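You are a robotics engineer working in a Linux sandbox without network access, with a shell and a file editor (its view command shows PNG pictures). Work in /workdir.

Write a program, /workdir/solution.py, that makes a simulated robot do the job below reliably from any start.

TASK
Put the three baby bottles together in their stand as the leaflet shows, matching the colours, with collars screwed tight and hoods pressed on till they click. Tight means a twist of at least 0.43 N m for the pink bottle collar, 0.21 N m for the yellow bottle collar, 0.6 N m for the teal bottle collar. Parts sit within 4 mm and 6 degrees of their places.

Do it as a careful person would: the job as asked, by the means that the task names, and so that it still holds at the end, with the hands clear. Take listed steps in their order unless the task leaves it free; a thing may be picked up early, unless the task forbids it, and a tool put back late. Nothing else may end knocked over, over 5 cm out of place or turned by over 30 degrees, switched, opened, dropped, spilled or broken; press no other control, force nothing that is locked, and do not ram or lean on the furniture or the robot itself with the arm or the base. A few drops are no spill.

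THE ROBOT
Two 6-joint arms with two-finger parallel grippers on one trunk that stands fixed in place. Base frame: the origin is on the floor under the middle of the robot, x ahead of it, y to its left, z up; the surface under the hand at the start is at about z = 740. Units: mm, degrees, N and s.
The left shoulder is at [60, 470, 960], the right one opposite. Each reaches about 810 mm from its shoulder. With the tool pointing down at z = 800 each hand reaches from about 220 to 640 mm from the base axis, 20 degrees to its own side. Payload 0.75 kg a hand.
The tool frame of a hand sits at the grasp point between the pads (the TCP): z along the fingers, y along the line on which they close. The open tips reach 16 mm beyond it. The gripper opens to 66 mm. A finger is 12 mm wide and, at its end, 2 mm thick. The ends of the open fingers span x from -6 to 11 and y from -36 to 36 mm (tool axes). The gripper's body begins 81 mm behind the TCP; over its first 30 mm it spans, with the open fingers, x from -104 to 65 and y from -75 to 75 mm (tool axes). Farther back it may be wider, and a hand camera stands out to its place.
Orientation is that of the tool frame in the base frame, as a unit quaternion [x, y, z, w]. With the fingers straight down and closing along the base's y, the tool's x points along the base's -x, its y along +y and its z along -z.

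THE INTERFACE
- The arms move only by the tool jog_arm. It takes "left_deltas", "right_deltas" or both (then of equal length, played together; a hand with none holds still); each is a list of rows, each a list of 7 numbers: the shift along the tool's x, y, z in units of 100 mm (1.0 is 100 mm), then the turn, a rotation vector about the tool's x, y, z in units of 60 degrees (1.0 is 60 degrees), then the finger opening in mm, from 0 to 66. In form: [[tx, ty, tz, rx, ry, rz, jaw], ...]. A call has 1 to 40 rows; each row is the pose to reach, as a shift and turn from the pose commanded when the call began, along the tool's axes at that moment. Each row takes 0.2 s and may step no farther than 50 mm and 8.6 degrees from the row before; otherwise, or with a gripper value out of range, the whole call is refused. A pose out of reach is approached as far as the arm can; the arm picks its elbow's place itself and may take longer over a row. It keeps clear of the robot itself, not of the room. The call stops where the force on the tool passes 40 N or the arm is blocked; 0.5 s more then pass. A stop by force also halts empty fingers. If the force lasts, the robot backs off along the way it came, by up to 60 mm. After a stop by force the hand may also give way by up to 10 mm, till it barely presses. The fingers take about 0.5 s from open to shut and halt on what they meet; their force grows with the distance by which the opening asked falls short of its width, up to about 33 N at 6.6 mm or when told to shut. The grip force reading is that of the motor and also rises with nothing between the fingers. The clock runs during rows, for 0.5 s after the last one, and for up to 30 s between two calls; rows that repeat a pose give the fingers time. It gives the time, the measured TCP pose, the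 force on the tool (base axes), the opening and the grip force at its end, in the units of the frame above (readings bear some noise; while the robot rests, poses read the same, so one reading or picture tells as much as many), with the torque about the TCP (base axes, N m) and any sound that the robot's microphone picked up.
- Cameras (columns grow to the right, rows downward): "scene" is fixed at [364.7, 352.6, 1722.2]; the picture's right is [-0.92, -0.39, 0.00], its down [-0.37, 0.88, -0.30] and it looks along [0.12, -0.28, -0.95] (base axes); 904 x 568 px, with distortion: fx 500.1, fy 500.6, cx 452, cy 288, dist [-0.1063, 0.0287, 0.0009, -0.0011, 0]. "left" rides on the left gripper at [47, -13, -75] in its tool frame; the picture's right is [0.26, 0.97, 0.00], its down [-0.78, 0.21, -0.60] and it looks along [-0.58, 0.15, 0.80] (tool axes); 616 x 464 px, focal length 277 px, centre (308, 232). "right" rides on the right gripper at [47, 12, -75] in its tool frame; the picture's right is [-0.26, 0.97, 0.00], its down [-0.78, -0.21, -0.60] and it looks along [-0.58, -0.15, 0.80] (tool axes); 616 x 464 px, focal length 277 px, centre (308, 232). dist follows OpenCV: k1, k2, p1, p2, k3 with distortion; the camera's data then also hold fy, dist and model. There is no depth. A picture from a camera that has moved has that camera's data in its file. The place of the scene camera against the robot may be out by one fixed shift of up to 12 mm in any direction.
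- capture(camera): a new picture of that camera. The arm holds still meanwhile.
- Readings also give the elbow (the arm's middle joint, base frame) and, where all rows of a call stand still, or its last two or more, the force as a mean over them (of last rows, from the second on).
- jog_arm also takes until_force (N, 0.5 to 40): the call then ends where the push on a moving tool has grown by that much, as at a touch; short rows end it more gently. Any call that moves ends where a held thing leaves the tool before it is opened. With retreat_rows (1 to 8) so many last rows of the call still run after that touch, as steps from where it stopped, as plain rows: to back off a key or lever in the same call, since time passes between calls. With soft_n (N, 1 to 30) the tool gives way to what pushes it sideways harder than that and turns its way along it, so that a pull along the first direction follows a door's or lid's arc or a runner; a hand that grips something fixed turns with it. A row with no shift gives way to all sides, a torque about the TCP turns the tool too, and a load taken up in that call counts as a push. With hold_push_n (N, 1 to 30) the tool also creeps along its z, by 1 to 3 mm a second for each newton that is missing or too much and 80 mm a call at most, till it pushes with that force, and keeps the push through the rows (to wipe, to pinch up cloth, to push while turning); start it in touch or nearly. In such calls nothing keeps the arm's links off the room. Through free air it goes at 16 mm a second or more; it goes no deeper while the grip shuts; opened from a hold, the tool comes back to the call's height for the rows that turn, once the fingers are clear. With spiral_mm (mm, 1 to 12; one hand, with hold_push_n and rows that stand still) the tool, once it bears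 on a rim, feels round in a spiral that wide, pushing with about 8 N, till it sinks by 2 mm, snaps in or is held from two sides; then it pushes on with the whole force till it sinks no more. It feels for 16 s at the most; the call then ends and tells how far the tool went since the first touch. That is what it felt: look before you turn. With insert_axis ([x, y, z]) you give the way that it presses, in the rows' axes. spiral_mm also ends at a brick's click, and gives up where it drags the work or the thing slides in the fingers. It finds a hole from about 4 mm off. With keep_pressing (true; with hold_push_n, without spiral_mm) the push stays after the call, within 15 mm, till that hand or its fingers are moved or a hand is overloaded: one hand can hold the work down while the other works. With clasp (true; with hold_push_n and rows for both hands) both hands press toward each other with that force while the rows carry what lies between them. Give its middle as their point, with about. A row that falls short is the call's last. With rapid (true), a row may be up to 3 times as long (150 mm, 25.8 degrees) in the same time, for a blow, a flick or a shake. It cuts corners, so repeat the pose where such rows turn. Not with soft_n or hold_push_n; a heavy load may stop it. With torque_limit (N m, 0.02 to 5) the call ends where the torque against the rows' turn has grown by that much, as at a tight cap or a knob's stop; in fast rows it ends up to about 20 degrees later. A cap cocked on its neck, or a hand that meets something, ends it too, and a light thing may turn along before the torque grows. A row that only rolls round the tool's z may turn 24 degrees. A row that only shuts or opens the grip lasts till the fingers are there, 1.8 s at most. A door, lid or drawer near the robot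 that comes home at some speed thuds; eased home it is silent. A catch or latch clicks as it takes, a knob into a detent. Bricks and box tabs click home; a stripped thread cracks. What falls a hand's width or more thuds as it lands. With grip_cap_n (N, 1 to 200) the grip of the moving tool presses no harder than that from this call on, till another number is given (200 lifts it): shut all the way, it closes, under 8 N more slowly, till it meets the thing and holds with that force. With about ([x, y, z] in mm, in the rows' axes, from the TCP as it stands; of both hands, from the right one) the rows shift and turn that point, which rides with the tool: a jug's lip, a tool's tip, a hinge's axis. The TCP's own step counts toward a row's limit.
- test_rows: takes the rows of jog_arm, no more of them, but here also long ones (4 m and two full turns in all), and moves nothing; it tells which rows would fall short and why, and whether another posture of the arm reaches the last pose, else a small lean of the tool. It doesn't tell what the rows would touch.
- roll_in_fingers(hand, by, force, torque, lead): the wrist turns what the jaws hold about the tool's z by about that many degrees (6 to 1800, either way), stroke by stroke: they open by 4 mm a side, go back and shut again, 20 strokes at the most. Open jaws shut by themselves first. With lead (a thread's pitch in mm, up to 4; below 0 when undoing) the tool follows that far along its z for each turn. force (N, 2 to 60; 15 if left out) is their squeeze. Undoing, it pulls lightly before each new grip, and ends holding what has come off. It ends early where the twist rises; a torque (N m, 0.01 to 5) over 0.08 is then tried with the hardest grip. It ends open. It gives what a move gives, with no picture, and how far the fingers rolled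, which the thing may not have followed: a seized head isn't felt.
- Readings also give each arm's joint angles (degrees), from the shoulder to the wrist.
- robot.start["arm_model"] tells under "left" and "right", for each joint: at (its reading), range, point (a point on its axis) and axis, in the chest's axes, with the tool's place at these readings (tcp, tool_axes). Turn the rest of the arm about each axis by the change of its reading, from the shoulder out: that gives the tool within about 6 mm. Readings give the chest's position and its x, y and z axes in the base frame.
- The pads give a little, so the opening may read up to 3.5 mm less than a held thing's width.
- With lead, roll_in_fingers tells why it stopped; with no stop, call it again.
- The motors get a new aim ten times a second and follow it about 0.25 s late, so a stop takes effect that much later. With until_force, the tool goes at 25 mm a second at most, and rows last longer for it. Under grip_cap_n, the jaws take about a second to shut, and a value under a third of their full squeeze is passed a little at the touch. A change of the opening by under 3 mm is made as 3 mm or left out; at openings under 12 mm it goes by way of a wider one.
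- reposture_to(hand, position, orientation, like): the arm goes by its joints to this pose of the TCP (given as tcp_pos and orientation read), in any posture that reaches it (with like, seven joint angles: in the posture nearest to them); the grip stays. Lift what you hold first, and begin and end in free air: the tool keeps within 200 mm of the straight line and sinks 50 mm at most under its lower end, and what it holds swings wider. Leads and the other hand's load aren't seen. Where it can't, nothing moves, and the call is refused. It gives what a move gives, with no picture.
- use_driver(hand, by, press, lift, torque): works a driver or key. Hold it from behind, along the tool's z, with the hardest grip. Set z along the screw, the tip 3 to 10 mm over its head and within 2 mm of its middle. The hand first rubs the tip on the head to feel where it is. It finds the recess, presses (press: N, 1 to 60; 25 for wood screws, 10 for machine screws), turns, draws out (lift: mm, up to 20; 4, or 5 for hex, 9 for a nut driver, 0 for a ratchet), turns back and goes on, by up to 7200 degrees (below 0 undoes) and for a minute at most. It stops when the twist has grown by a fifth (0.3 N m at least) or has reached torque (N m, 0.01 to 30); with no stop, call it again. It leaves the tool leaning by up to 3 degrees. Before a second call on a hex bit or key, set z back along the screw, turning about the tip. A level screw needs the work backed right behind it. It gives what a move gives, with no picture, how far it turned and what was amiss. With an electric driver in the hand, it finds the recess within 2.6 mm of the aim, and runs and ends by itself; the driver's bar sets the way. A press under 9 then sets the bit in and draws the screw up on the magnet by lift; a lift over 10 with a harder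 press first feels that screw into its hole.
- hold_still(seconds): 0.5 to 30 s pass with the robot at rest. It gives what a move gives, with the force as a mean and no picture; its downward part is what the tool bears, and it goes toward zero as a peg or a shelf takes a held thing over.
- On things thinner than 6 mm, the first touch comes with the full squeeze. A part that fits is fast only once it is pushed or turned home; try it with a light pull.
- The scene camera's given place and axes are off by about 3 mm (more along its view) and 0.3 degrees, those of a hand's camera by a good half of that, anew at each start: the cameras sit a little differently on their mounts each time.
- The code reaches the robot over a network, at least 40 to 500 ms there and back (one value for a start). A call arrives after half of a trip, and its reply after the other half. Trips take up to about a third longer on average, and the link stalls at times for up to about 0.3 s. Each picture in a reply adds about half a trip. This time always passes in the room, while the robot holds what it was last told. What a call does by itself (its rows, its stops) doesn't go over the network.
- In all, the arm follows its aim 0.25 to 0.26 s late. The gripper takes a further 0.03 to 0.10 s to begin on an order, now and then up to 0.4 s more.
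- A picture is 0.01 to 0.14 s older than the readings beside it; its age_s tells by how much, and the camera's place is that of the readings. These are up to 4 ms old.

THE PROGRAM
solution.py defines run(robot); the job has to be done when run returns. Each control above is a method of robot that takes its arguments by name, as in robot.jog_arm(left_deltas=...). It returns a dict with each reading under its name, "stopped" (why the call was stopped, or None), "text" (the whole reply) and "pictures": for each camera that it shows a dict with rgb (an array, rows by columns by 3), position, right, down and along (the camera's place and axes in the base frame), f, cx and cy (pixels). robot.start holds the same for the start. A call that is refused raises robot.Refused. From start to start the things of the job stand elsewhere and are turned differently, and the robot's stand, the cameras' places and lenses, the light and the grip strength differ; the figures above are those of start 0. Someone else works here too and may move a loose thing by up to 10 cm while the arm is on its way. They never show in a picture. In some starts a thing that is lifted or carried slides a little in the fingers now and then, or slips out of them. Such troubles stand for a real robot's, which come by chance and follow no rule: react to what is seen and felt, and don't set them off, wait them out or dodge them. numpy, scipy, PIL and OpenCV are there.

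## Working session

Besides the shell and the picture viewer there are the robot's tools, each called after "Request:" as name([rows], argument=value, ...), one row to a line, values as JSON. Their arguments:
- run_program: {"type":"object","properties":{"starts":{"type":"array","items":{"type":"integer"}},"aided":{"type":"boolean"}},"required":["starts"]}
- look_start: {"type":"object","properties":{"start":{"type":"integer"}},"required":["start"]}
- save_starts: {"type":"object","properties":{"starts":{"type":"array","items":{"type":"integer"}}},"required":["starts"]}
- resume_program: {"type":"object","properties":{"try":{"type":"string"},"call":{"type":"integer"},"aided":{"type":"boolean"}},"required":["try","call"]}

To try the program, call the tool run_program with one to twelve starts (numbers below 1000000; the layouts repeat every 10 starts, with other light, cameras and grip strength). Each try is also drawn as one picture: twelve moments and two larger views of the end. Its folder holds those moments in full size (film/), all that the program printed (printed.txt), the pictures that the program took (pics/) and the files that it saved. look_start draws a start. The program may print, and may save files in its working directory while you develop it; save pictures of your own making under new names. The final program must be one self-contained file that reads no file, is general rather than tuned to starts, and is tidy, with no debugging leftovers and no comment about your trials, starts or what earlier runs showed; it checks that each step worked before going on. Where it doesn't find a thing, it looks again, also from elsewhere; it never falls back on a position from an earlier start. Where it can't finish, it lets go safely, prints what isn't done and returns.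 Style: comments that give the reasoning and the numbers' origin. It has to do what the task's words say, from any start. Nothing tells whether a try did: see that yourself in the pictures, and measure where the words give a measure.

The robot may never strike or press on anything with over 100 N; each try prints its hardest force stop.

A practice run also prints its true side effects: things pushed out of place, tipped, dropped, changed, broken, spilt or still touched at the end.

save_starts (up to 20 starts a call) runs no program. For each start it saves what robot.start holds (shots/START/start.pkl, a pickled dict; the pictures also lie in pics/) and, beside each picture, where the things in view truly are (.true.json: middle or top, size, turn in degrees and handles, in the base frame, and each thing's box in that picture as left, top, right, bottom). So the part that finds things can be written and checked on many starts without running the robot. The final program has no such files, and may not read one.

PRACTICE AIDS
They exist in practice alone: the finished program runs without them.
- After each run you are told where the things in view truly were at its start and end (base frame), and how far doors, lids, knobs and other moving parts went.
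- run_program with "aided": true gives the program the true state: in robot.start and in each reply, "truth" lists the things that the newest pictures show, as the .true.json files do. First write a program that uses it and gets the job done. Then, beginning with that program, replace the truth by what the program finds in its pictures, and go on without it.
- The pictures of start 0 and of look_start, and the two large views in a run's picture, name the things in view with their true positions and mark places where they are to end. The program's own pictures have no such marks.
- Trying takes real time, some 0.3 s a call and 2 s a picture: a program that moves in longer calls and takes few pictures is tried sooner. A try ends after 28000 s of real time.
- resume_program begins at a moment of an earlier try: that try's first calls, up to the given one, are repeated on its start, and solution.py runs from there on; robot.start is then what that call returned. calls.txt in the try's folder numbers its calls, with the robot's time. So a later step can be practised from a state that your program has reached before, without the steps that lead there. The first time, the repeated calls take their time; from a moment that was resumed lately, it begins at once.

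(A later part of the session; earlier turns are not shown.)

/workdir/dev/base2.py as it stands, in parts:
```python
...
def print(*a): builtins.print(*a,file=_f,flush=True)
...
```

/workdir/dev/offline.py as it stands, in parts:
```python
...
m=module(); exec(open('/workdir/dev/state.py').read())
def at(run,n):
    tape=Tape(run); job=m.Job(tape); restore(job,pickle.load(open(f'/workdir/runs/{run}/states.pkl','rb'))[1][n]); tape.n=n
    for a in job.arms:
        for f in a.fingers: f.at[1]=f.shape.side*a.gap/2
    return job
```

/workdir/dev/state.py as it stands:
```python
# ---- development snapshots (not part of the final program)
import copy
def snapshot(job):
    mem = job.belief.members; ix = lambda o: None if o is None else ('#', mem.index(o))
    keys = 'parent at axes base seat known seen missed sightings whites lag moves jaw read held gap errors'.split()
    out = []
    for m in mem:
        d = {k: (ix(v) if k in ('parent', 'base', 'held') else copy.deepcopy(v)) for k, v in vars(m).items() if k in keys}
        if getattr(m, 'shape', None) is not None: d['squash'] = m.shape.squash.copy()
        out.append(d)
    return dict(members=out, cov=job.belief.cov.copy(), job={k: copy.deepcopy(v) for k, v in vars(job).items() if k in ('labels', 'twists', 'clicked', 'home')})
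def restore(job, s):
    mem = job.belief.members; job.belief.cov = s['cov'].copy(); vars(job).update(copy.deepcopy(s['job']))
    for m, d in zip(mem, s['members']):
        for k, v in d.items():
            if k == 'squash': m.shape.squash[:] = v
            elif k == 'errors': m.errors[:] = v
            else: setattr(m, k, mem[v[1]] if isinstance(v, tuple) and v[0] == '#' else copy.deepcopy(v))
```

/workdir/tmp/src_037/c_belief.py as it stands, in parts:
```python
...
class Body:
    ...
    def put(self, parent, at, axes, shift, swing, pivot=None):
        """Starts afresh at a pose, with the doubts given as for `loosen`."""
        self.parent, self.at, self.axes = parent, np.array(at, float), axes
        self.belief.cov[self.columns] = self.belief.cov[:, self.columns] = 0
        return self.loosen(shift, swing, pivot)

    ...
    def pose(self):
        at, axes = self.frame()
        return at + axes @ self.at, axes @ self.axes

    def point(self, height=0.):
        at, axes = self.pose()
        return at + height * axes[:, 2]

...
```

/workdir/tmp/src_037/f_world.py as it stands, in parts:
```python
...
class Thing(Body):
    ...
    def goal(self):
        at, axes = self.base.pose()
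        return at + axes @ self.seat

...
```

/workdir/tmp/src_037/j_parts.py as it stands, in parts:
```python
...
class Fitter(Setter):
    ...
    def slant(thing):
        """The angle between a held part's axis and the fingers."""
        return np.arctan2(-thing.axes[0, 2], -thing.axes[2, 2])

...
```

View /workdir/runs/037_start206/film.png

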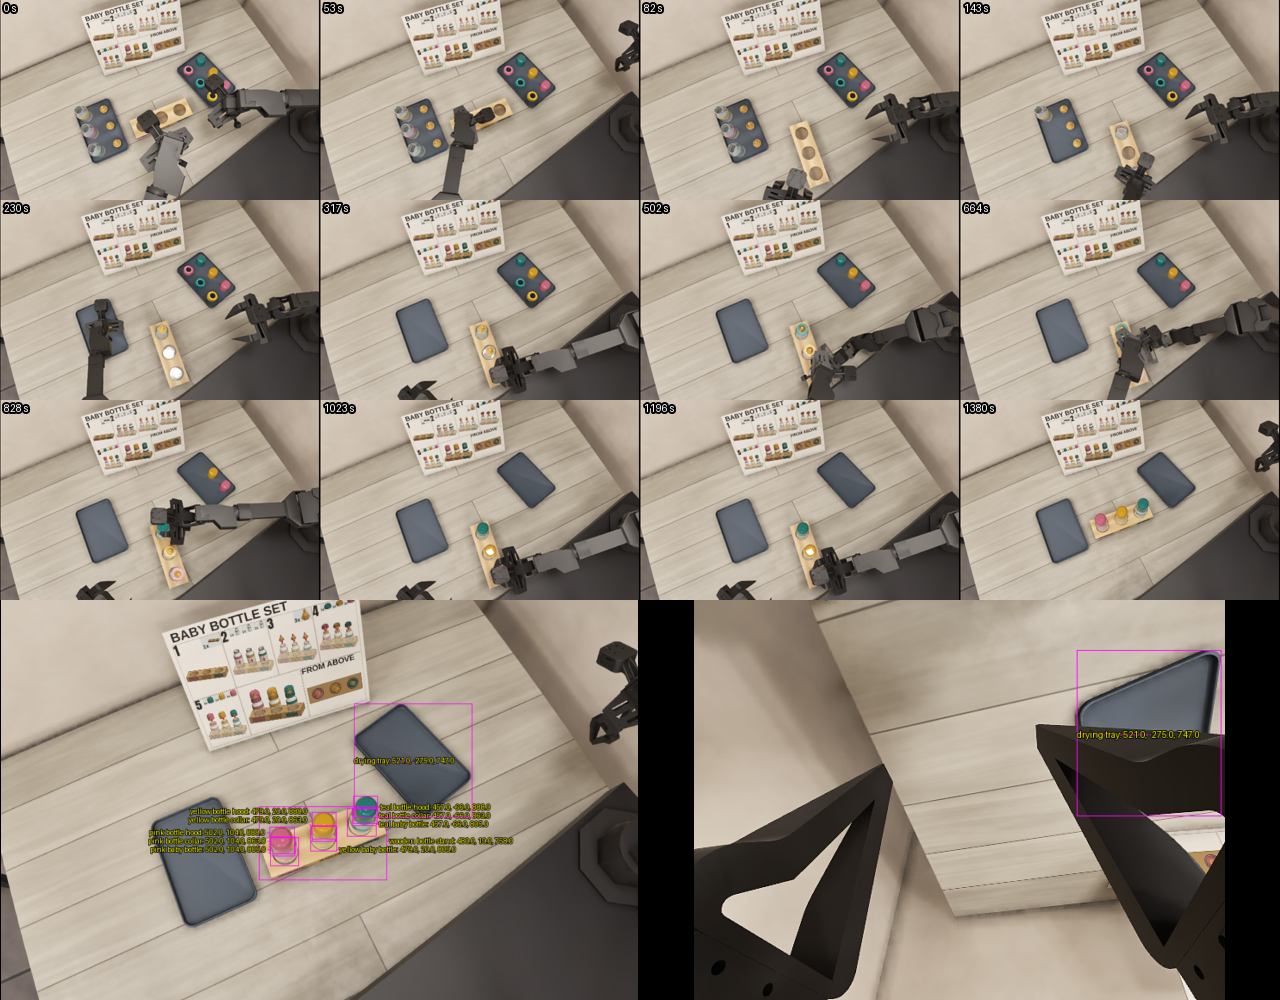

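```bash
cd /workdir && cat dev/lg.sh; grep -nE "hold_push" runs/037_start206/log.txt | awk -F'#' '$2+0>370 && $2+0<640' | cut -c1-150; echo; grep -E "hold_push" runs/037_start204/log.txt | awk -F'#' '$2+0>177 && $2+0<450' | cut -c1-150; echo; grep -E "hold_push" runs/037_start209/log.txt | awk -F'#' '$2+0>400 && $2+0<550' | cut -c1-150; sh dev/lg.sh 037_start209 355 366 200
```

```text
# lg.sh run from to : the log between two call numbers
awk -v a=$2 -v b=$3 '{ if ($1 ~ /^#/) n=substr($1,2)+0; if (n>=a && n<=b) print }' /workdir/runs/$1/log.txt | sed -E 's/ (tr|fi):(1\.00|\.[6-9][0-9])( |$)/ /g; s/ (tr|fi):(1\.00|\.[6-9][0-9])( |$)/ /g; s/ [a-z]+:[.0-9]+![0-9]?[0-9]\/[0-9]+//g; s/\{.grip_cap_n.: ([0-9]+)\}/cap\1/; s/ +/ /g' | cut -c1-${4:-220}
413:#388 R t=839 n=12 (432.5,62.8,900.0) q6=-0 F(0,0,4) T(0.00,-0.07,-0.01) gap 44.5 {'hold_push_n': 3}    
449:#422 R t=894 n=12 (347.5,87.8,898.9) q6=1 F(-1,-0,6) T(-0.03,0.02,0.00) gap 45.2 {'hold_push_n': 3}    
483:#454 R t=947 n=12 (261.7,110.9,902.1) q6=3 F(-1,-1,5) T(0.00,0.03,-0.01) gap 44.5 {'hold_push_n': 3}    
508:#479 R t=985 n=12 (261.5,109.2,902.3) q6=2 F(-1,-1,5) T(0.12,0.03,0.07) gap 44.5 {'hold_push_n': 3}    
519:#490 R t=1002 n=12 (261.2,107.7,902.2) q6=2 F(0,0,6) T(0.03,0.02,0.04) gap 44.5 {'hold_push_n': 3}    
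531:#502 R t=1017 n=12 (263.4,113.1,901.0) q6=1 F(0,2,6) T(-0.25,0.14,0.02) gap 44.5 {'hold_push_n': 3}    
544:#515 R t=1034 n=12 (262.2,112.2,901.7) q6=2 F(-1,-1,5) T(0.01,0.03,0.03) gap 44.5 {'hold_push_n': 3}    
564:#535 R t=1064 n=12 (261.9,109.4,901.6) q6=2 F(-0,0,5) T(0.20,0.05,0.04) gap 44.5 {'hold_push_n': 3}    
581:#552 R t=1091 n=12 (261.1,107.7,901.2) q6=3 F(-1,-2,5) T(0.08,0.02,0.08) gap 44.5 {'hold_push_n': 3}    
598:#569 R t=1116 n=12 (261.3,107.7,901.2) q6=4 F(1,1,6) T(0.27,0.03,0.04) gap 44.5 {'hold_push_n': 3}    
607:#575 R t=1134 n=39 (354.1,-123.9,767.5) q6=-124 F(-5,-4,6) T(-0.01,0.11,0.07) gap 44.5 {'hold_push_n': 2}    
650:#615 R t=1210 n=12 (262.0,113.4,901.6) q6=-0 F(-1,-1,5) T(-0.17,0.07,0.04) gap 45.6 {'hold_push_n': 3}    
666:#631 R t=1232 n=12 (263.2,113.1,896.7) q6=-2 F(1,1,5) T(-0.15,-0.06,-0.02) gap 45.6 {'hold_push_n': 3}    

#192 R t=334 n=14 (260.1,110.2,885.7) q6=3 F(-2,-2,5) T(0.00,-0.02,0.00) gap 45.2 {'hold_push_n': 3}    
#202 R t=348 n=14 (260.0,109.7,879.7) q6=2 F(-0,1,6) T(-0.14,-0.04,0.01) gap 45.2 {'hold_push_n': 3}    
#225 R t=382 n=14 (347.1,92.2,884.5) q6=3 F(-1,1,3) T(0.09,-0.10,-0.02) gap 45.2 {'hold_push_n': 3}    
#251 R t=420 n=14 (346.7,92.4,880.6) q6=4 F(-1,-1,5) T(-0.01,0.02,0.02) gap 45.2 {'hold_push_n': 3}    
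#274 R t=453 n=14 (432.5,76.8,884.5) q6=3 F(-4,-6,5) T(0.05,-0.13,-0.02) gap 45.2 {'hold_push_n': 3}    
#293 R t=478 n=14 (433.4,76.2,886.7) q6=2 F(-2,-5,6) T(-0.25,0.17,0.02) gap 45.2 {'hold_push_n': 3}    
#316 R t=511 n=14 (432.2,76.2,885.8) q6=3 F(2,3,3) T(-0.18,0.17,-0.03) gap 45.2 {'hold_push_n': 3}    
#328 R t=526 n=14 (433.8,77.7,884.9) q6=3 F(-0,-0,3) T(0.00,0.04,-0.02) gap 45.2 {'hold_push_n': 3}    
#361 R t=574 n=14 (433.1,70.3,886.3) q6=1 F(-1,1,3) T(-0.22,0.29,0.00) gap 45.2 {'hold_push_n': 3}    
#386 R t=608 n=14 (435.1,75.3,908.9) q6=1 F(-0,1,4) T(-0.22,0.19,0.01) gap 45.2 {'hold_push_n': 3}    
#440 R t=705 n=14 (430.4,37.6,873.9) q6=-4 F(-1,1,5) T(0.37,-0.21,-0.02) gap 45.2 {'hold_push_n': 3}    

#426 R t=874 n=12 (248.9,110.0,894.4) q6=2 F(0,2,5) T(0.11,-0.10,0.00) gap 44.1 {'hold_push_n': 3}    
#449 R t=912 n=12 (335.7,95.3,903.1) q6=1 F(1,2,6) T(-0.02,0.02,-0.03) gap 44.4 {'hold_push_n': 3}    
#476 R t=951 n=12 (336.1,94.5,902.7) q6=-1 F(2,2,5) T(-0.14,0.08,-0.01) gap 44.4 {'hold_push_n': 3}    
#494 R t=976 n=12 (336.5,96.7,897.3) q6=1 F(2,3,6) T(-0.15,0.15,0.00) gap 44.4 {'hold_push_n': 3}    
#525 R t=1028 n=12 (336.0,93.9,897.4) q6=-0 F(2,1,6) T(-0.11,0.12,0.01) gap 44.1 {'hold_push_n': 3}    
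#545 R t=1062 n=12 (422.1,79.8,896.4) q6=-20 F(0,1,5) T(-0.04,0.01,0.00) gap 45.5 {'hold_push_n': 3}    
#355 look left 0.4s st:.51!586/2 yc:.96 tc:.87 pc:.96 tb:.81 pb:.87 yb:.77 te:.94 te:1.00 te:.87 ph:.96
== tighten teal teal hood #355
#356 L t=708 n=34 (248.0,103.3,928.1) q6=-129 F(2,-2,4) T(0.20,0.07,-0.02) gap 62.3 
#357 look left 0.3s tc:.90 st:.68 yc:.94 pb:.73 yb:.84 tb:.15!100/0 pc:.99 te:.98 te:.88 
#358 R t=711 n=5 (255.7,35.9,858.4) q6=25 F(-2,-3,2) T(-0.21,-0.04,-0.15) gap 65.5 
#359 look right 0.2s fi:.11!144/0 tb:.81 yb:.87 tc:.46!193/1 pc:.78 yc:.66 te:.88 st:.97
#360 look left 0.3s st:.66 tc:.89 yc:.95 pb:.71 yb:.87 tb:.13!105/0 pc:.99 te:.98 te:.93
#361 R t=715 n=12 (248.3,97.2,817.0) q6=26 F(-2,-7,5) T(0.16,-0.03,0.17) gap 65.5 out of reach (row 11: the arm would meet the robot's body; short by 9.0 mm and 0.0 degrees) 
!! FAILED tighten the right arm was stopped: out of reach
== free_hands #361
#362 R t=717 n=7 (256.9,38.1,839.1) q6=22 F(4,6,-6) T(-0.21,-0.01,-0.13) gap 65.5 
== tighten teal teal hood #362
#363 look left 0.3s st:.64 tc:.90 yc:.95 pb:.70 yb:.85 tb:.10!100/0 pc:.99 te:.97 te:.90
#364 R t=719 n=3 (257.0,34.2,850.2) q6=25 F(3,6,-5) T(0.24,0.07,0.05) gap 65.5 
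#365 look right 0.3s fi:.24!144/0 tb:.79 yb:.85 tc:.47!194/1 st:.86 pc:.77 pb:.92 te:.83
#366 look left 0.3s st:.65 tc:.90 yc:.95 pb:.71 yb:.86 tb:.13!100/0 pc:1.00 te:.98 te:.92
```

```bash
cd /workdir && python3 - <<'E'
import glob,re,collections
for f in sorted(glob.glob('runs/03[257]_*/log.txt')):
    cur=None; out=[]
    for l in open(f):
        if l.startswith('=='):
            cur=None
            if l.startswith('== put'):
                w=l.split(); cur=[''.join(x[0] for x in w[3:-1]),0,0]; out.append(cur)
        elif cur:
            cur[2]+=1
            if 'hold_push' in l: cur[1]+=1
    print(f[5:17],' '.join(f'{a}:{b}/{c}' for a,b,c in out))
E
cat dev/offline.py
```

```text
032_start10/ tb:1/15 pb:1/13 yb:1/14 t:1/13 t:1/13 t:1/14 pc:1/20 yc:1/14 tc:1/16 yh:1/19 ph:1/21 th:1/15
032_start5/l tb:1/15 pb:1/13 yb:1/13 t:1/13 t:1/14 t:1/14 pc:2/24 yc:1/15 tc:1/18 yh:1/17 ph:1/18 th:1/13
032_start6/l tb:1/20 pb:1/18 yb:1/14 t:1/18 t:1/13 t:1/14 pc:3/76 tc:1/17 yc:1/16 yh:1/23 ph:2/39 th:1/19
035_start11/ tb:1/15 pb:1/15 yb:1/14 t:1/13 t:1/14 t:1/20 pc:2/52 yc:2/32 tc:1/15 yh:1/17 ph:1/13 th:1/14
035_start12/ tb:1/13 pb:3/15 yb:2/14 t:1/13 t:1/14 t:1/18 pc:1/27 tc:2/22 yc:2/29 th:1/23 yh:3/45 ph:1/14
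035_start14/ tb:1/14 pb:1/13 yb:1/13 t:1/13 t:1/15 t:1/16 pc:1/15 yc:2/37 tc:4/48 yh:2/43 ph:1/14 th:1/18
035_start18/ yb:1/14 pb:1/14 tb:1/13 t:1/14 t:1/14 t:1/15 pc:1/21 yc:1/18 tc:1/16 yh:1/13 ph:1/13 th:1/18
035_start19/ 
035_start23/ yb:1/14 pb:1/13 tb:1/16 t:1/18 t:1/14 t:1/17 pc:1/14 yc:1/14 tc:3/46 th:1/19 yh:1/17 ph:1/18
037_start200 tb:1/17 pb:1/13 yb:1/13 t:1/13 t:1/17 t:1/25 pc:3/52 yc:1/32 tc:1/20 yh:1/16 ph:1/21 th:1/15
037_start201 tb:1/13 pb:1/13 yb:2/16 t:1/13 t:1/13 t:1/18 pc:1/13 yc:1/16 tc:1/19 yh:1/16 ph:1/19 th:1/22
037_start202 tb:1/13 pb:1/13 yb:1/13 t:1/19 t:1/14 t:1/15 pc:3/62 yc:2/47 tc:1/24 th:1/15 yh:1/14 ph:1/19
037_start203 yb:1/15 pb:1/13 tb:1/13 t:1/14 t:1/13 t:1/14 pc:2/27 tc:1/16 yc:1/20 th:1/16 yh:1/14 ph:1/13
037_start204 tb:2/14 pb:1/13 yb:1/15 t:1/16 t:1/22 t:1/16 pc:2/23 yc:2/42 tc:7/182 yh:1/28 ph:1/15 th:1/30
037_start205 tb:1/13 pb:1/13 yb:1/15 t:2/44 t:1/13 t:1/14 pc:1/13 yc:4/105 tc:1/23 yh:1/37 ph:1/14 th:1/15
037_start206 tb:1/14 pb:1/13 yb:1/13 t:1/14 t:1/15 t:1/14 pc:1/18 tc:1/24 yc:1/17 th:1/15 yh:1/27 ph:8/137 ph:2/46
037_start207 tb:1/13 pb:1/13 yb:1/18 t:1/13 t:1/13 t:1/16 pc:2/27 tc:2/29 yc:1/16 th:1/22 yh:1/36 ph:1/19
037_start208 yb:1/13 pb:1/17 tb:1/13 t:1/13 t:1/16 t:1/25 pc:1/13 yc:1/13 tc:1/14 yh:1/21 ph:1/23 th:1/14
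037_start209 tb:1/16 pb:1/13 yb:1/13 t:2/24 t:1/18 t:1/18 tc:1/18 pc:1/20 yc:2/31 th:1/16 yh:4/91 ph:1/13
# restores a snapshot of a dev run into the current program, and plays the run's replies from there
import sys; sys.path.insert(0,'/workdir/dev')
from replay import *
m=module(); exec(open('/workdir/dev/state.py').read())
def at(run,n):
    tape=Tape(run); job=m.Job(tape); restore(job,pickle.load(open(f'/workdir/runs/{run}/states.pkl','rb'))[1][n]); tape.n=n
    for a in job.arms:
        for f in a.fingers: f.at[1]=f.shape.side*a.gap/2
    return job
```

```bash
cd /workdir && sh dev/lg.sh 037_start204 264 300 130 | sed -E 's/ q6=[-0-9]+//; s/ gap 45.2//'; echo ...; sh dev/lg.sh 037_start204 355 446 130 | sed -E 's/ q6=[-0-9]+//; s/ gap 45.2//; s/ T\([^)]*\)//'
```

```text
#264 R t=437 n=6 (559.8,-151.4,795.2) F(-1,1,-5) T(0.05,-0.14,-0.05) 
== put right teal collar #264
#265 R t=441 n=17 (430.8,77.9,931.1) F(1,2,2) T(-0.09,0.12,0.00) 
#266 look right 0.1s tc:.95 te:.99
#267 look left 0.3s st:.97 pc:.99 yc:.96 yb:.92 tb:.96 te:.97 tc:.98 pb:.91 ph:.94 te:.99 te:.80
#268 R t=444 n=9 (431.3,76.8,894.7) F(1,2,2) T(-0.17,0.06,-0.05) 
#269 R t=445 n=5 (432.8,75.8,891.8) F(-1,-1,2) T(-0.13,0.08,0.03) 
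#270 R t=447 n=5 (430.3,76.5,889.3) F(1,4,2) T(-0.09,0.10,-0.03) 
#271 R t=449 n=5 (431.3,75.9,892.3) F(2,3,3) T(-0.16,0.05,-0.01) 
#272 look right 0.2s tc:.94 yc:.81 tb:.76 te:.91 st:1.00
#273 look left 0.3s st:.98 pc:.99 yc:.96 yb:.93 tb:.97 tc:.96 pb:.94 te:.98 te:.82 ph:.95
#274 R t=453 n=14 (432.5,76.8,884.5) F(-4,-6,5) T(0.05,-0.13,-0.02) {'hold_push_n': 3} 
#275 look right 0.2s tc:.92 tb:.78 yc:.75 te:.83 st:.99
#276 look left 0.3s st:.98 pc:.99 yc:.98 yb:.93 tb:.97 tc:.76 pb:.92 te:.97 te:.83 te:.98
#277 R t=456 n=6 (431.1,75.7,889.0) F(3,4,4) T(-0.12,0.16,0.02) 
#278 R t=457 n=5 (431.9,73.3,889.0) F(2,3,2) T(-0.09,0.13,-0.05) 
#279 R t=459 n=5 (432.1,76.3,892.9) F(1,1,3) T(-0.10,0.13,-0.01) 
#280 R t=460 n=4 (430.9,74.6,885.0) F(0,3,2) T(-0.15,0.07,-0.02) 
#281 R t=462 n=6 (432.5,75.3,894.1) F(-5,-5,0) T(0.09,-0.12,0.01) 
#282 look right 0.2s tc:.95 yc:.83 te:.95 tb:.77 st:.95
#283 look left 0.3s st:.98 pc:.99 yc:.98 yb:.92 tb:.97 tc:.87 pb:.91 te:.98 te:.82 ph:.93
#284 R t=464 n=4 (430.8,75.1,884.1) F(4,6,2) T(-0.12,0.16,0.01) 
#285 R t=466 n=6 (432.0,75.3,892.9) F(-4,-6,0) T(0.15,-0.08,0.04) 
#286 R t=467 n=4 (430.2,75.9,891.2) F(-8,-10,-0) T(0.15,-0.08,0.03) 
#287 R t=469 n=5 (431.7,76.7,893.9) F(-4,-3,1) T(0.06,-0.07,-0.01) 
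#288 R t=470 n=4 (431.0,75.8,893.0) F(-2,-4,2) T(-0.10,0.04,-0.02) 
#289 R t=472 n=4 (431.7,77.5,894.3) F(1,0,3) T(-0.17,0.09,-0.01) 
#290 R t=473 n=4 (432.4,75.6,890.4) F(2,4,1) T(-0.17,0.11,-0.04) 
#291 look right 0.2s tc:.93 yc:.81 tb:.77 te:.91 st:1.00
#292 look left 0.3s st:.98 pc:.99 yc:.97 yb:.91 tb:.97 tc:.92 pb:.93 te:.99 te:.84 ph:.95
#293 R t=478 n=14 (433.4,76.2,886.7) F(-2,-5,6) T(-0.25,0.17,0.02) {'hold_push_n': 3} 
#294 look right 0.2s tc:.93 tb:.80 yc:.77 te:.32!100/1 st:.98
#295 look left 0.3s st:.98 pc:.98 yc:.97 yb:.93 tb:.96 tc:.96 pb:.94 te:.99 te:.83 te:.67
#296 R t=480 n=6 (433.2,76.5,886.5) F(4,6,11) T(-0.21,0.26,0.10) 
#297 R t=482 n=6 (432.3,74.7,884.5) F(-3,-4,6) T(0.20,-0.19,0.01) 
#298 R t=484 n=6 (432.1,74.3,884.9) F(-2,-3,2) T(0.06,-0.07,-0.01) 
#299 R t=486 n=6 (431.8,74.6,884.6) F(-4,-5,2) T(0.12,-0.10,-0.03) 
#300 R t=487 n=6 (431.6,74.1,884.4) F(-3,-5,4) T(0.26,-0.11,-0.03) 
...
#355 R t=565 n=5 (432.7,68.7,899.5) F(-7,-8,0) 
#356 R t=567 n=5 (432.6,69.7,902.4) F(-3,-4,2) 
#357 R t=568 n=5 (432.5,69.8,901.0) F(-0,2,3) 
#358 R t=570 n=5 (432.8,69.4,902.0) F(-0,1,2) 
#359 look right 0.2s tc:.82 tb:.73 yc:.80 te:.87 st:.98
#360 look left 0.4s st:.99 pc:1.00 yc:.95 yb:.92 tb:.97 tc:.90 pb:.95 te:.96 ph:.93 te:.82 te:.86
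#361 R t=574 n=14 (433.1,70.3,886.3) F(-1,1,3) {'hold_push_n': 3} 
#362 look right 0.2s tc:.81 tb:.79 yc:.76 te:.88 st:.99
#363 look left 0.3s st:.98 pc:.99 yc:.97 yb:.90 tb:.99 tc:.87 pb:.93 te:.99 te:.85 te:.94
#364 R t=577 n=6 (431.9,70.3,888.2) F(2,3,2) 
#365 R t=579 n=5 (431.6,71.9,891.7) F(-2,-2,2) 
#366 look right 0.3s tc:.83 yc:.80 tb:.86 te:.88 st:1.00
#367 look left 0.3s st:.98 pc:.99 yc:.97 yb:.93 tb:.97 tc:.88 pb:.91 te:.96 te:.84 te:.85 ph:.92
#368 R t=582 n=7 (431.9,73.2,904.5) F(1,3,1) 
#369 R t=583 n=5 (432.4,71.1,901.0) F(-3,-4,0) 
#370 R t=585 n=5 (433.4,72.5,904.2) F(1,-1,2) 
#371 R t=586 n=5 (433.5,73.4,905.2) F(4,6,10) 
#372 R t=588 n=4 (431.9,71.5,900.7) F(0,-0,1) 
#373 R t=590 n=5 (432.9,73.1,903.6) F(-2,-2,2) 
#374 look right 0.3s tc:.85 yc:.83 tb:.86 te:.90 st:1.00
#375 look left 0.3s st:.99 pc:.99 yc:.96 yb:.93 tb:.94 tc:.94 pb:.93 te:.99 ph:.92 te:.84 te:.97
#376 R t=592 n=7 (433.9,72.8,910.7) F(3,5,2) 
#377 R t=594 n=5 (434.7,74.2,917.9) F(2,2,2) 
#378 R t=596 n=4 (433.7,74.7,915.8) F(2,4,1) 
#379 R t=597 n=5 (433.9,74.8,917.2) F(-3,-2,0) 
#380 R t=598 n=4 (433.6,72.9,913.3) F(-6,-11,-1) 
#381 R t=600 n=5 (433.9,74.8,917.0) F(1,1,2) 
#382 R t=602 n=5 (433.5,74.8,917.1) F(-0,-1,1) 
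#383 R t=603 n=4 (434.2,74.1,917.7) F(-3,-4,0) 
#384 look right 0.3s tc:.81 te:.91 tb:.88 yc:.87
#385 look left 0.3s st:.98 pc:.99 tb:.92 yc:.96 yb:.93 tc:.93 pb:.90 ph:.91 te:.99 te:.84 te:.98
#386 R t=608 n=14 (435.1,75.3,908.9) F(-0,1,4) {'hold_push_n': 3} 
#387 look right 0.2s tc:.74 te:.07!244/2 yc:.93
#388 look left 0.4s st:.97 pc:1.00 yc:.96 yb:.92 tb:.93 tc:.66 pb:.94 ph:.93 te:.98 te:.85
#389 R t=610 n=5 (433.6,74.7,905.5) F(1,0,13) 
#390 R t=612 n=5 (433.9,73.8,905.2) F(3,5,19) 
#391 R t=613 n=5 (433.3,73.6,904.8) F(3,3,23) 
#392 R t=615 n=5 (432.7,74.3,904.4) F(3,4,27) 
#393 R t=616 n=5 (432.5,72.8,903.9) F(2,3,26) 
#394 R t=618 n=4 (432.2,73.5,903.8) F(1,2,25) 
#395 R t=619 n=4 (431.9,73.6,903.6) F(0,0,25) 
#396 R t=621 n=4 (432.3,74.1,903.3) F(-0,1,26) 
#397 R t=622 n=4 (431.6,73.8,903.1) F(-0,1,26) 
#398 R t=624 n=4 (431.8,74.2,902.6) F(1,3,28) 
#399 R t=625 n=4 (431.4,73.8,902.2) F(1,3,29) gap 45.5 
#400 R t=626 n=4 (430.7,73.0,902.3) F(-1,0,26) 
#401 R t=628 n=4 (431.8,75.1,902.0) F(2,4,31) gap 45.5 
#402 R t=629 n=4 (431.4,74.7,901.8) F(-0,2,29) 
#403 R t=631 n=4 (431.5,74.9,901.6) F(0,4,32) 
#404 look right 0.3s tc:.69!506/8 yc:.82 te:.00!156/0 st:.91
#405 look left 0.4s st:.99 pc:.99 yc:.97 yb:.94 tb:.94 tc:.62 pb:.94 te:.98 te:.79 ph:.94
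#406 R t=634 n=8 (431.3,67.0,900.2) F(-0,4,27) 
#407 R t=636 n=6 (430.8,63.8,899.3) F(-4,-1,23) 
#408 R t=637 n=6 (430.8,60.3,877.2) F(1,5,12) 
#409 R t=640 n=10 (432.7,59.8,876.8) F(2,7,11) 
#410 R t=643 n=10 (433.1,58.6,876.7) F(1,6,10) 
#411 R t=645 n=10 (434.1,59.1,876.2) F(1,8,12) 
#412 R t=648 n=10 (434.4,58.5,876.2) F(2,6,10) 
#413 R t=651 n=10 (434.1,58.2,876.1) F(-2,1,10) 
#414 R t=653 n=10 (434.6,58.2,876.1) F(2,5,12) 
#415 R t=656 n=10 (433.6,58.6,875.5) F(-1,0,11) 
#416 R t=659 n=10 (435.2,57.2,875.5) F(-4,-1,10) 
#417 R t=661 n=10 (435.3,57.8,875.2) F(2,5,10) 
#418 R t=664 n=10 (434.3,58.1,874.8) F(2,4,11) 
#419 R t=667 n=10 (434.6,57.2,875.1) F(3,7,12) 
#420 R t=669 n=10 (434.5,55.8,875.1) F(-1,1,7) 
#421 look right 0.6s te:.12!290/2 tc:.82 tb:.83 st:.15!180/2 yc:.18!130/1 
#422 look left 0.5s st:.96 pc:.97 yc:.93 yb:.92 tb:.97 pb:.94 te:.97 tc:.91 te:.91
#423 R t=673 n=7 (428.1,44.8,877.3) F(-0,7,14) 
#424 R t=675 n=6 (428.9,43.9,875.9) F(-1,4,15) 
#425 R t=677 n=7 (429.8,42.0,875.6) F(-2,1,16) 
#426 R t=679 n=7 (430.3,40.4,875.5) F(-2,1,17) 
#427 R t=681 n=7 (430.9,40.6,875.2) F(-2,3,14) 
#428 R t=683 n=7 (432.2,41.6,874.6) F(0,5,16) gap 45.5 
#429 R t=685 n=7 (431.9,41.1,874.5) F(-1,1,13) 
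#430 R t=687 n=7 (431.4,40.5,874.4) F(4,8,16) 
#431 R t=689 n=7 (432.2,40.0,874.1) F(1,4,14) gap 45.5 
#432 R t=691 n=7 (431.9,40.5,873.8) F(1,3,13) 
#433 R t=693 n=7 (431.9,40.0,873.8) F(-5,-2,14) 
#434 R t=695 n=7 (432.4,40.0,873.6) F(-3,-1,15) 
#435 R t=697 n=7 (432.0,40.3,873.3) F(2,3,14) 
#436 R t=699 n=7 (432.0,39.6,873.1) F(-7,-6,12) 
#437 R t=701 n=7 (432.2,40.2,872.9) F(4,7,16) 
#438 look right 0.4s tc:.87 tb:.89 st:.97 te:.86 yb:.69 yc:.75 
#439 look left 0.4s st:.73 pc:.98 yc:.85 yb:.95 tb:.98 tc:.68 pb:.96 te:.99 te:.80 th:.99
#440 R t=705 n=14 (430.4,37.6,873.9) F(-1,1,5) {'hold_push_n': 3} 
#441 look right 0.3s tc:.84 tb:.84 st:.93 te:.85 yc:.87 yb:.76 
#442 look left 0.3s st:.94 pc:.98 yc:.86 yb:.92 tb:.98 pb:.95 te:.98 tc:.93 te:.78 te:.77 th:.99
#443 R t=708 n=3 (428.6,33.4,866.8) F(-6,-7,0) gap 64.4 cap200 
#444 R t=710 n=7 (416.7,7.1,902.0) F(7,10,-2) gap 64.4 
#445 look right 0.3s tc:.97 st:.99 yc:.98 tb:.93 yb:.84 te:1.00 
#446 look left 0.4s st:.99 pc:.98 yb:.94 yc:.97 tb:.98 tc:.96 pb:.97 te:.99 th:.99 te:.85 ph:.92 te:.75 yh:.96
== shunt right teal bottle #446
```

```bash
cd /workdir && cat dev/mont.py; R=runs/037_start204/ov; python3 - <<'E'
import cv2,numpy as np
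ims=[]
for n in (273,276,295,318,330,363,375,388,405,422,439,446):
    im=cv2.imread(f'/workdir/runs/037_start204/ov/{n}.jpg')
    im=cv2.resize(im[20:260,130:370],None,fx=1.6,fy=1.6); cv2.putText(im,str(n),(5,20),0,.7,(0,0,255),2); ims.append(im)
cv2.imwrite('/workdir/tmp/a.png',np.vstack([np.hstack(ims[k:k+4]) for k in (0,4,8)]))
E
```

```text
import sys
from PIL import Image, ImageDraw
def mont(files,out,cols=3,scale=1.0,crop=None):
    ims=[Image.open(f).convert('RGB') for f in files]
    if crop: ims=[i.crop(crop) for i in ims]
    ims=[i.resize((int(i.width*scale),int(i.height*scale)),Image.LANCZOS) for i in ims]
    w=max(i.width for i in ims); h=max(i.height for i in ims)
    W=Image.new('RGB',(w*cols,h*((len(ims)+cols-1)//cols)))
    for j,i in enumerate(ims):
        ImageDraw.Draw(i).text((3,3),files[j].split('/')[-1],fill=(255,0,255))
        W.paste(i,((j%cols)*w,(j//cols)*h))
    W.save(out)
if __name__=='__main__':
    mont(sys.argv[4:],sys.argv[1],int(sys.argv[2]),float(sys.argv[3]))
```

View /workdir/tmp/a.png

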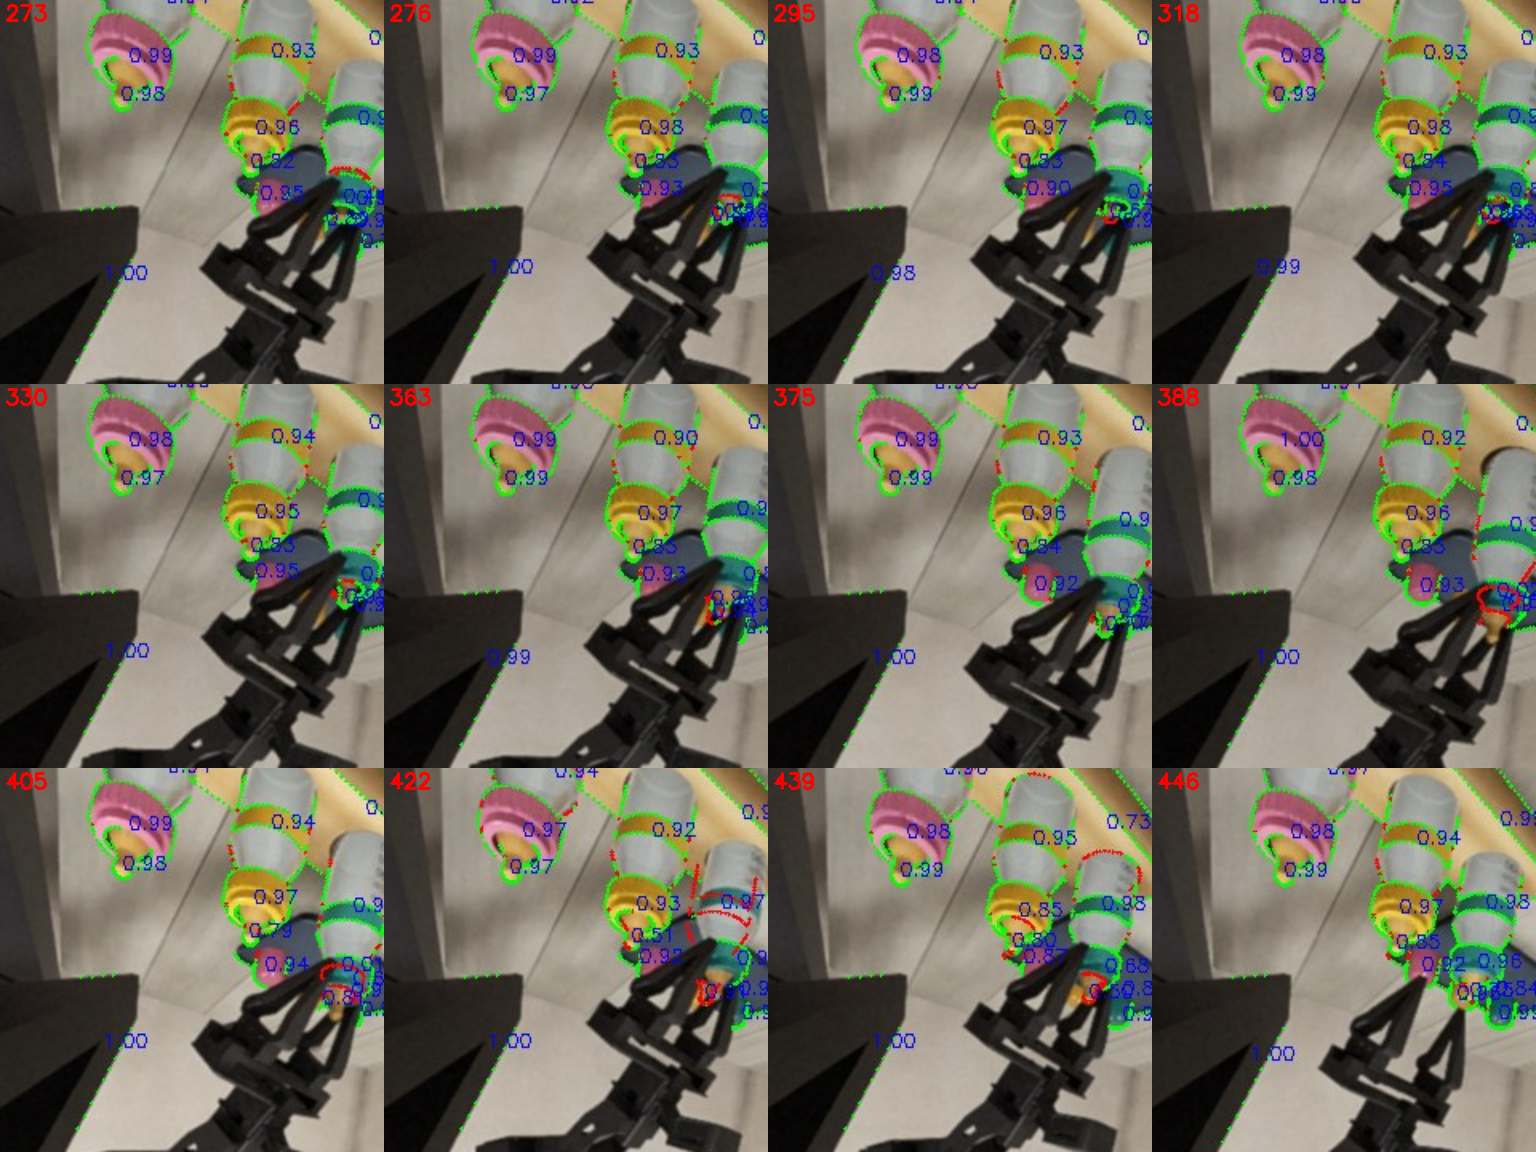

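```bash
cd /workdir && export OMP_NUM_THREADS=1 && cat dev/replay.py | head -40; cat > dev/seatlog.py <<'E'
import sys; sys.path.insert(0,'/workdir/dev')
from offline import *
np=m.np; np.set_printoptions(suppress=True,precision=1,linewidth=200)
def show(run,n,every=True):
    j=at(run,n); arm=[a for a in j.arms if a.held][0]; th=arm.held
    look=j.look_at_load
    def l(a,slide=0.):
        look(a,slide); b=j.bottles[th.colour]; t=j.teats[th.colour]
        print(j.robot.n,'AFTER' if slide else '     ','off',th.point()-th.goal(),'lean',th.pose()[1][:2,2]/m.DEG,'bottle',b.at-b.seat,b.pose()[1][:2,2]/m.DEG,'teat',t.point(9)-t.goal()-9*m.UP,t.pose()[1][:2,2]/m.DEG,'slant',round(j.slant(th)/m.DEG,1))
    j.look_at_load=l
    try: j.put(arm)
    except m.Failed as e: print(e)
if __name__=='__main__': show(sys.argv[1],int(sys.argv[2]))
E
python3 dev/seatlog.py 037_start204 264 2>&1 | tail -40
```

```text
# replays a run's replies through its own (or the current) program up to a call; gives the job as it stood before that call
import pickle,sys,glob,time,cv2,numpy as np,types,os
np.set_printoptions(suppress=True,precision=2,linewidth=220)
class Stop(BaseException): pass
def decode(r,run):
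    r=dict(r)
    if r.get('pictures'): r['pictures']={k:{**v,'rgb':cv2.imread(sorted(glob.glob(f'/workdir/runs/{run}/pics/*.png'),key=lambda f:int(os.path.basename(f).split('_')[0]))[v['rgb']])[...,::-1].copy() if isinstance(v['rgb'],int) else cv2.imdecode(v['rgb'],1)} for k,v in r['pictures'].items()}
    return r
class Tape:
    class Refused(Exception): pass
    def __init__(s,run): s.run=run; s.start,s.calls=pickle.load(open(f'/workdir/runs/{run}/calls.pkl','rb')); s.n=0; s.stop=10**9; s.hook=None
    def __getattr__(s,name):
        def call(**kw):
            if s.n>=min(s.stop-1,len(s.calls)): raise Stop
            nm,k,r=s.calls[s.n]
            if nm!=name or kw.get('camera')!=k.get('camera'): print('deviates at',s.n+1); raise Stop
            s.n+=1
            if s.hook: s.hook(s.n)
            return decode(r,s.run)
        return call
def module(run=None):
    src=open(f'/workdir/runs/{run}/solution.py').read().split('# ---- development harness')[0] if run else ''.join(open(f).read() for f in sorted(glob.glob('/workdir/src/*.py')))
    name='old' if run else 'new'; open(f'/workdir/tmp/{name}.py','w').write(src); sys.path.insert(0,'/workdir/tmp'); sys.modules.pop(name,None)
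    return __import__(name)
def states(run,calls):
    """Pickles of the job just before each of these calls, made with the run's own program, and cached."""
    path=lambda n:f'/workdir/runs/{run}/state{n}.pkl'
    need=[n for n in calls if not os.path.exists(path(n))]
    if need:
        m=module(run); tape=Tape(run); tape.stop=max(need)+1; job=m.Job(tape)
        class P(pickle.Pickler):
            def persistent_id(s,o): return 'tape' if o is tape else 'TABLE' if o is m.TABLE else 'PLATFORM' if o is m.PLATFORM else None
        def hook(n):
            if n in need:
                with open(path(n),'wb') as f: P(f).dump(job)
        tape.hook=hook
        try: job.run()
        except (Stop,m.Failed): pass
def load(run,n,m):
    """The job before call n, with the classes of module m; the next call gives that call's reply."""
267 AFTER off [-0.3  1.7 52.7] lean [-0.4  0.2] bottle [ 0.  -0.7  0. ] [-0.2 -0. ] teat [ 0.1  0.2 -0.1] [0.5 0.4] slant 32.2
273       off [-0.3 -0.1 13.5] lean [-0.   0.4] bottle [ 0.  -0.6  0. ] [-0.2 -0. ] teat [ 0.1  0.2 -0.2] [0.5 0.4] slant 32.1
276 AFTER off [0.1 0.8 5.7] lean [0.4 1.2] bottle [0.3 0.  0. ] [0.3 0.1] teat [ 0.   0.2 -0.1] [ 0.1 -0.3] slant 33.5
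283       off [ 0.6 -0.7 15.3] lean [0.5 0.7] bottle [ 0.3 -0.4 -0. ] [0.  0.2] teat [-0.3 -0.5 -0.1] [0.  0.1] slant 33.7
292       off [ 0.4 -0.5 11.8] lean [0.4 0.3] bottle [ 0.3 -0.4  0. ] [0.1 0.2] teat [-0.3 -0.5 -0.2] [0.1 0.1] slant 33.6
295 AFTER off [ 1.  -0.5  8. ] lean [ 0.3 -0.2] bottle [ 0.3 -0.1  0.1] [0.3 0.7] teat [-0.2  0.2 -0. ] [0.1 0.9] slant 33.9
308       off [ 0.6 -1.4 11.8] lean [-0.1  0.3] bottle [ 0.2 -0.4  0. ] [0.1 0.1] teat [-0.  -0.8 -0.2] [0.1 0.1] slant 33.8
315       off [ 0.5  0.3 10.8] lean [0.1 0.7] bottle [ 0.2 -0.4  0.1] [0.1 0.2] teat [ 0.  -0.9 -0.2] [0.1 0.1] slant 33.7
318 AFTER off [0.5 0.  7.2] lean [1.  1.9] bottle [ 0.3 -0.1  0.1] [-0.1  0.1] teat [-0.4  0.1 -0. ] [-0.6  0.1] slant 35.1
324       off [-0.3 -1.1 11.7] lean [0.5 0.8] bottle [ 0.2 -0.3  0. ] [0.1 0.2] teat [ 0.5 -0.5 -0.2] [0.1 0.2] slant 35.1
327       off [ 0.6 -0.5 11.9] lean [-0.   0.4] bottle [ 0.3 -0.3  0. ] [0.1 0.3] teat [ 0.9 -0.3 -0.4] [0.1 0.3] slant 35.1
330 AFTER off [1.2 0.5 6.4] lean [-0.5 -0.3] bottle [ 0.1 -0.4  0.1] [0.5 1. ] teat [ 0.7 -0.1 -0.2] [1. 1.] slant 35.3
336       off [-1.4  1.   1.9] lean [-0.1  0.2] bottle [-2.2  1.   5.1] [-0.3  0.4] teat [-1.9 -1.4  5. ] [-1.4 -0.8] slant 34.8
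343       off [-2.4  2.9  3.4] lean [0.4 0.4] bottle [-3.   4.5 12.2] [0.3 0.5] teat [-2.1 -1.9  5.2] [-0.9 -0.8] slant 34.6
360       off [-1.7  2.   2.4] lean [0.4 0.1] bottle [-3.2  6.5 21.5] [0.4 0.6] teat [-2.3 -1.9  5.4] [-1.4 -1. ] slant 34.3
363 AFTER off [-2.2  2.8  3.3] lean [ 0.2 -0.4] bottle [-3.4  3.   4.4] [ 0.6 -0.3] teat [-3.1 -3.3  6.1] [-2.  -2.9] slant 33.6
367       off [-0.8 -0.7  1.4] lean [0.2 0.6] bottle [ 0.8  1.8 12.1] [1.1 1.1] teat [0.1 0.9 0.2] [-0.7 -0.3] slant 33.7
375       off [-0.9 -0.9  1.8] lean [0.4 0.7] bottle [ 0.4  1.3 23.8] [1.6 1.7] teat [-0.1  0.4  0.6] [-0.3  0. ] slant 33.8
385       off [-1.1 -1.1  2. ] lean [0.1 0.5] bottle [-1.1 -0.8 37.6] [1.4 1.6] teat [-0.3  0.4  0.8] [-1.  -0.7] slant 33.9
388 AFTER off [-10.3  17.1  14.7] lean [0.4 1.1] bottle [-9.   5.7 16.1] [ 3.2 -3.1] teat [ 0.5 -0.5 -0. ] [ 3.2 -3.1] slant 35.3
405       off [-6.4 12.2  7.6] lean [-0.6 -1.2] bottle [-5.7  5.7 16.4] [ 0.8 -0.8] teat [ 0.1 -0.1 -0. ] [ 0.8 -0.8] slant 35.2
422       off [ 1.8 13.4  0.4] lean [ 0.5 -1.1] bottle [-2.4 14.6  0.8] [ 1.1 -0.6] teat [ 0.1 -0.  -0. ] [ 1.1 -0.6] slant 30.9
439       off [-2.1  2.9  2.7] lean [0.9 0.3] bottle [-5.4  7.4 -2.2] [0.7 1.8] teat [-0.1  0.5 -0.1] [0.7 1.8] slant 30.2
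442 AFTER off [-0.6 -0.9  1.3] lean [-0.1 -1.8] bottle [-0.4  1.   0.1] [ 0.4 -1.2] teat [-0.   0.1  0. ] [ 0.1 -1.6] slant 26.7
```

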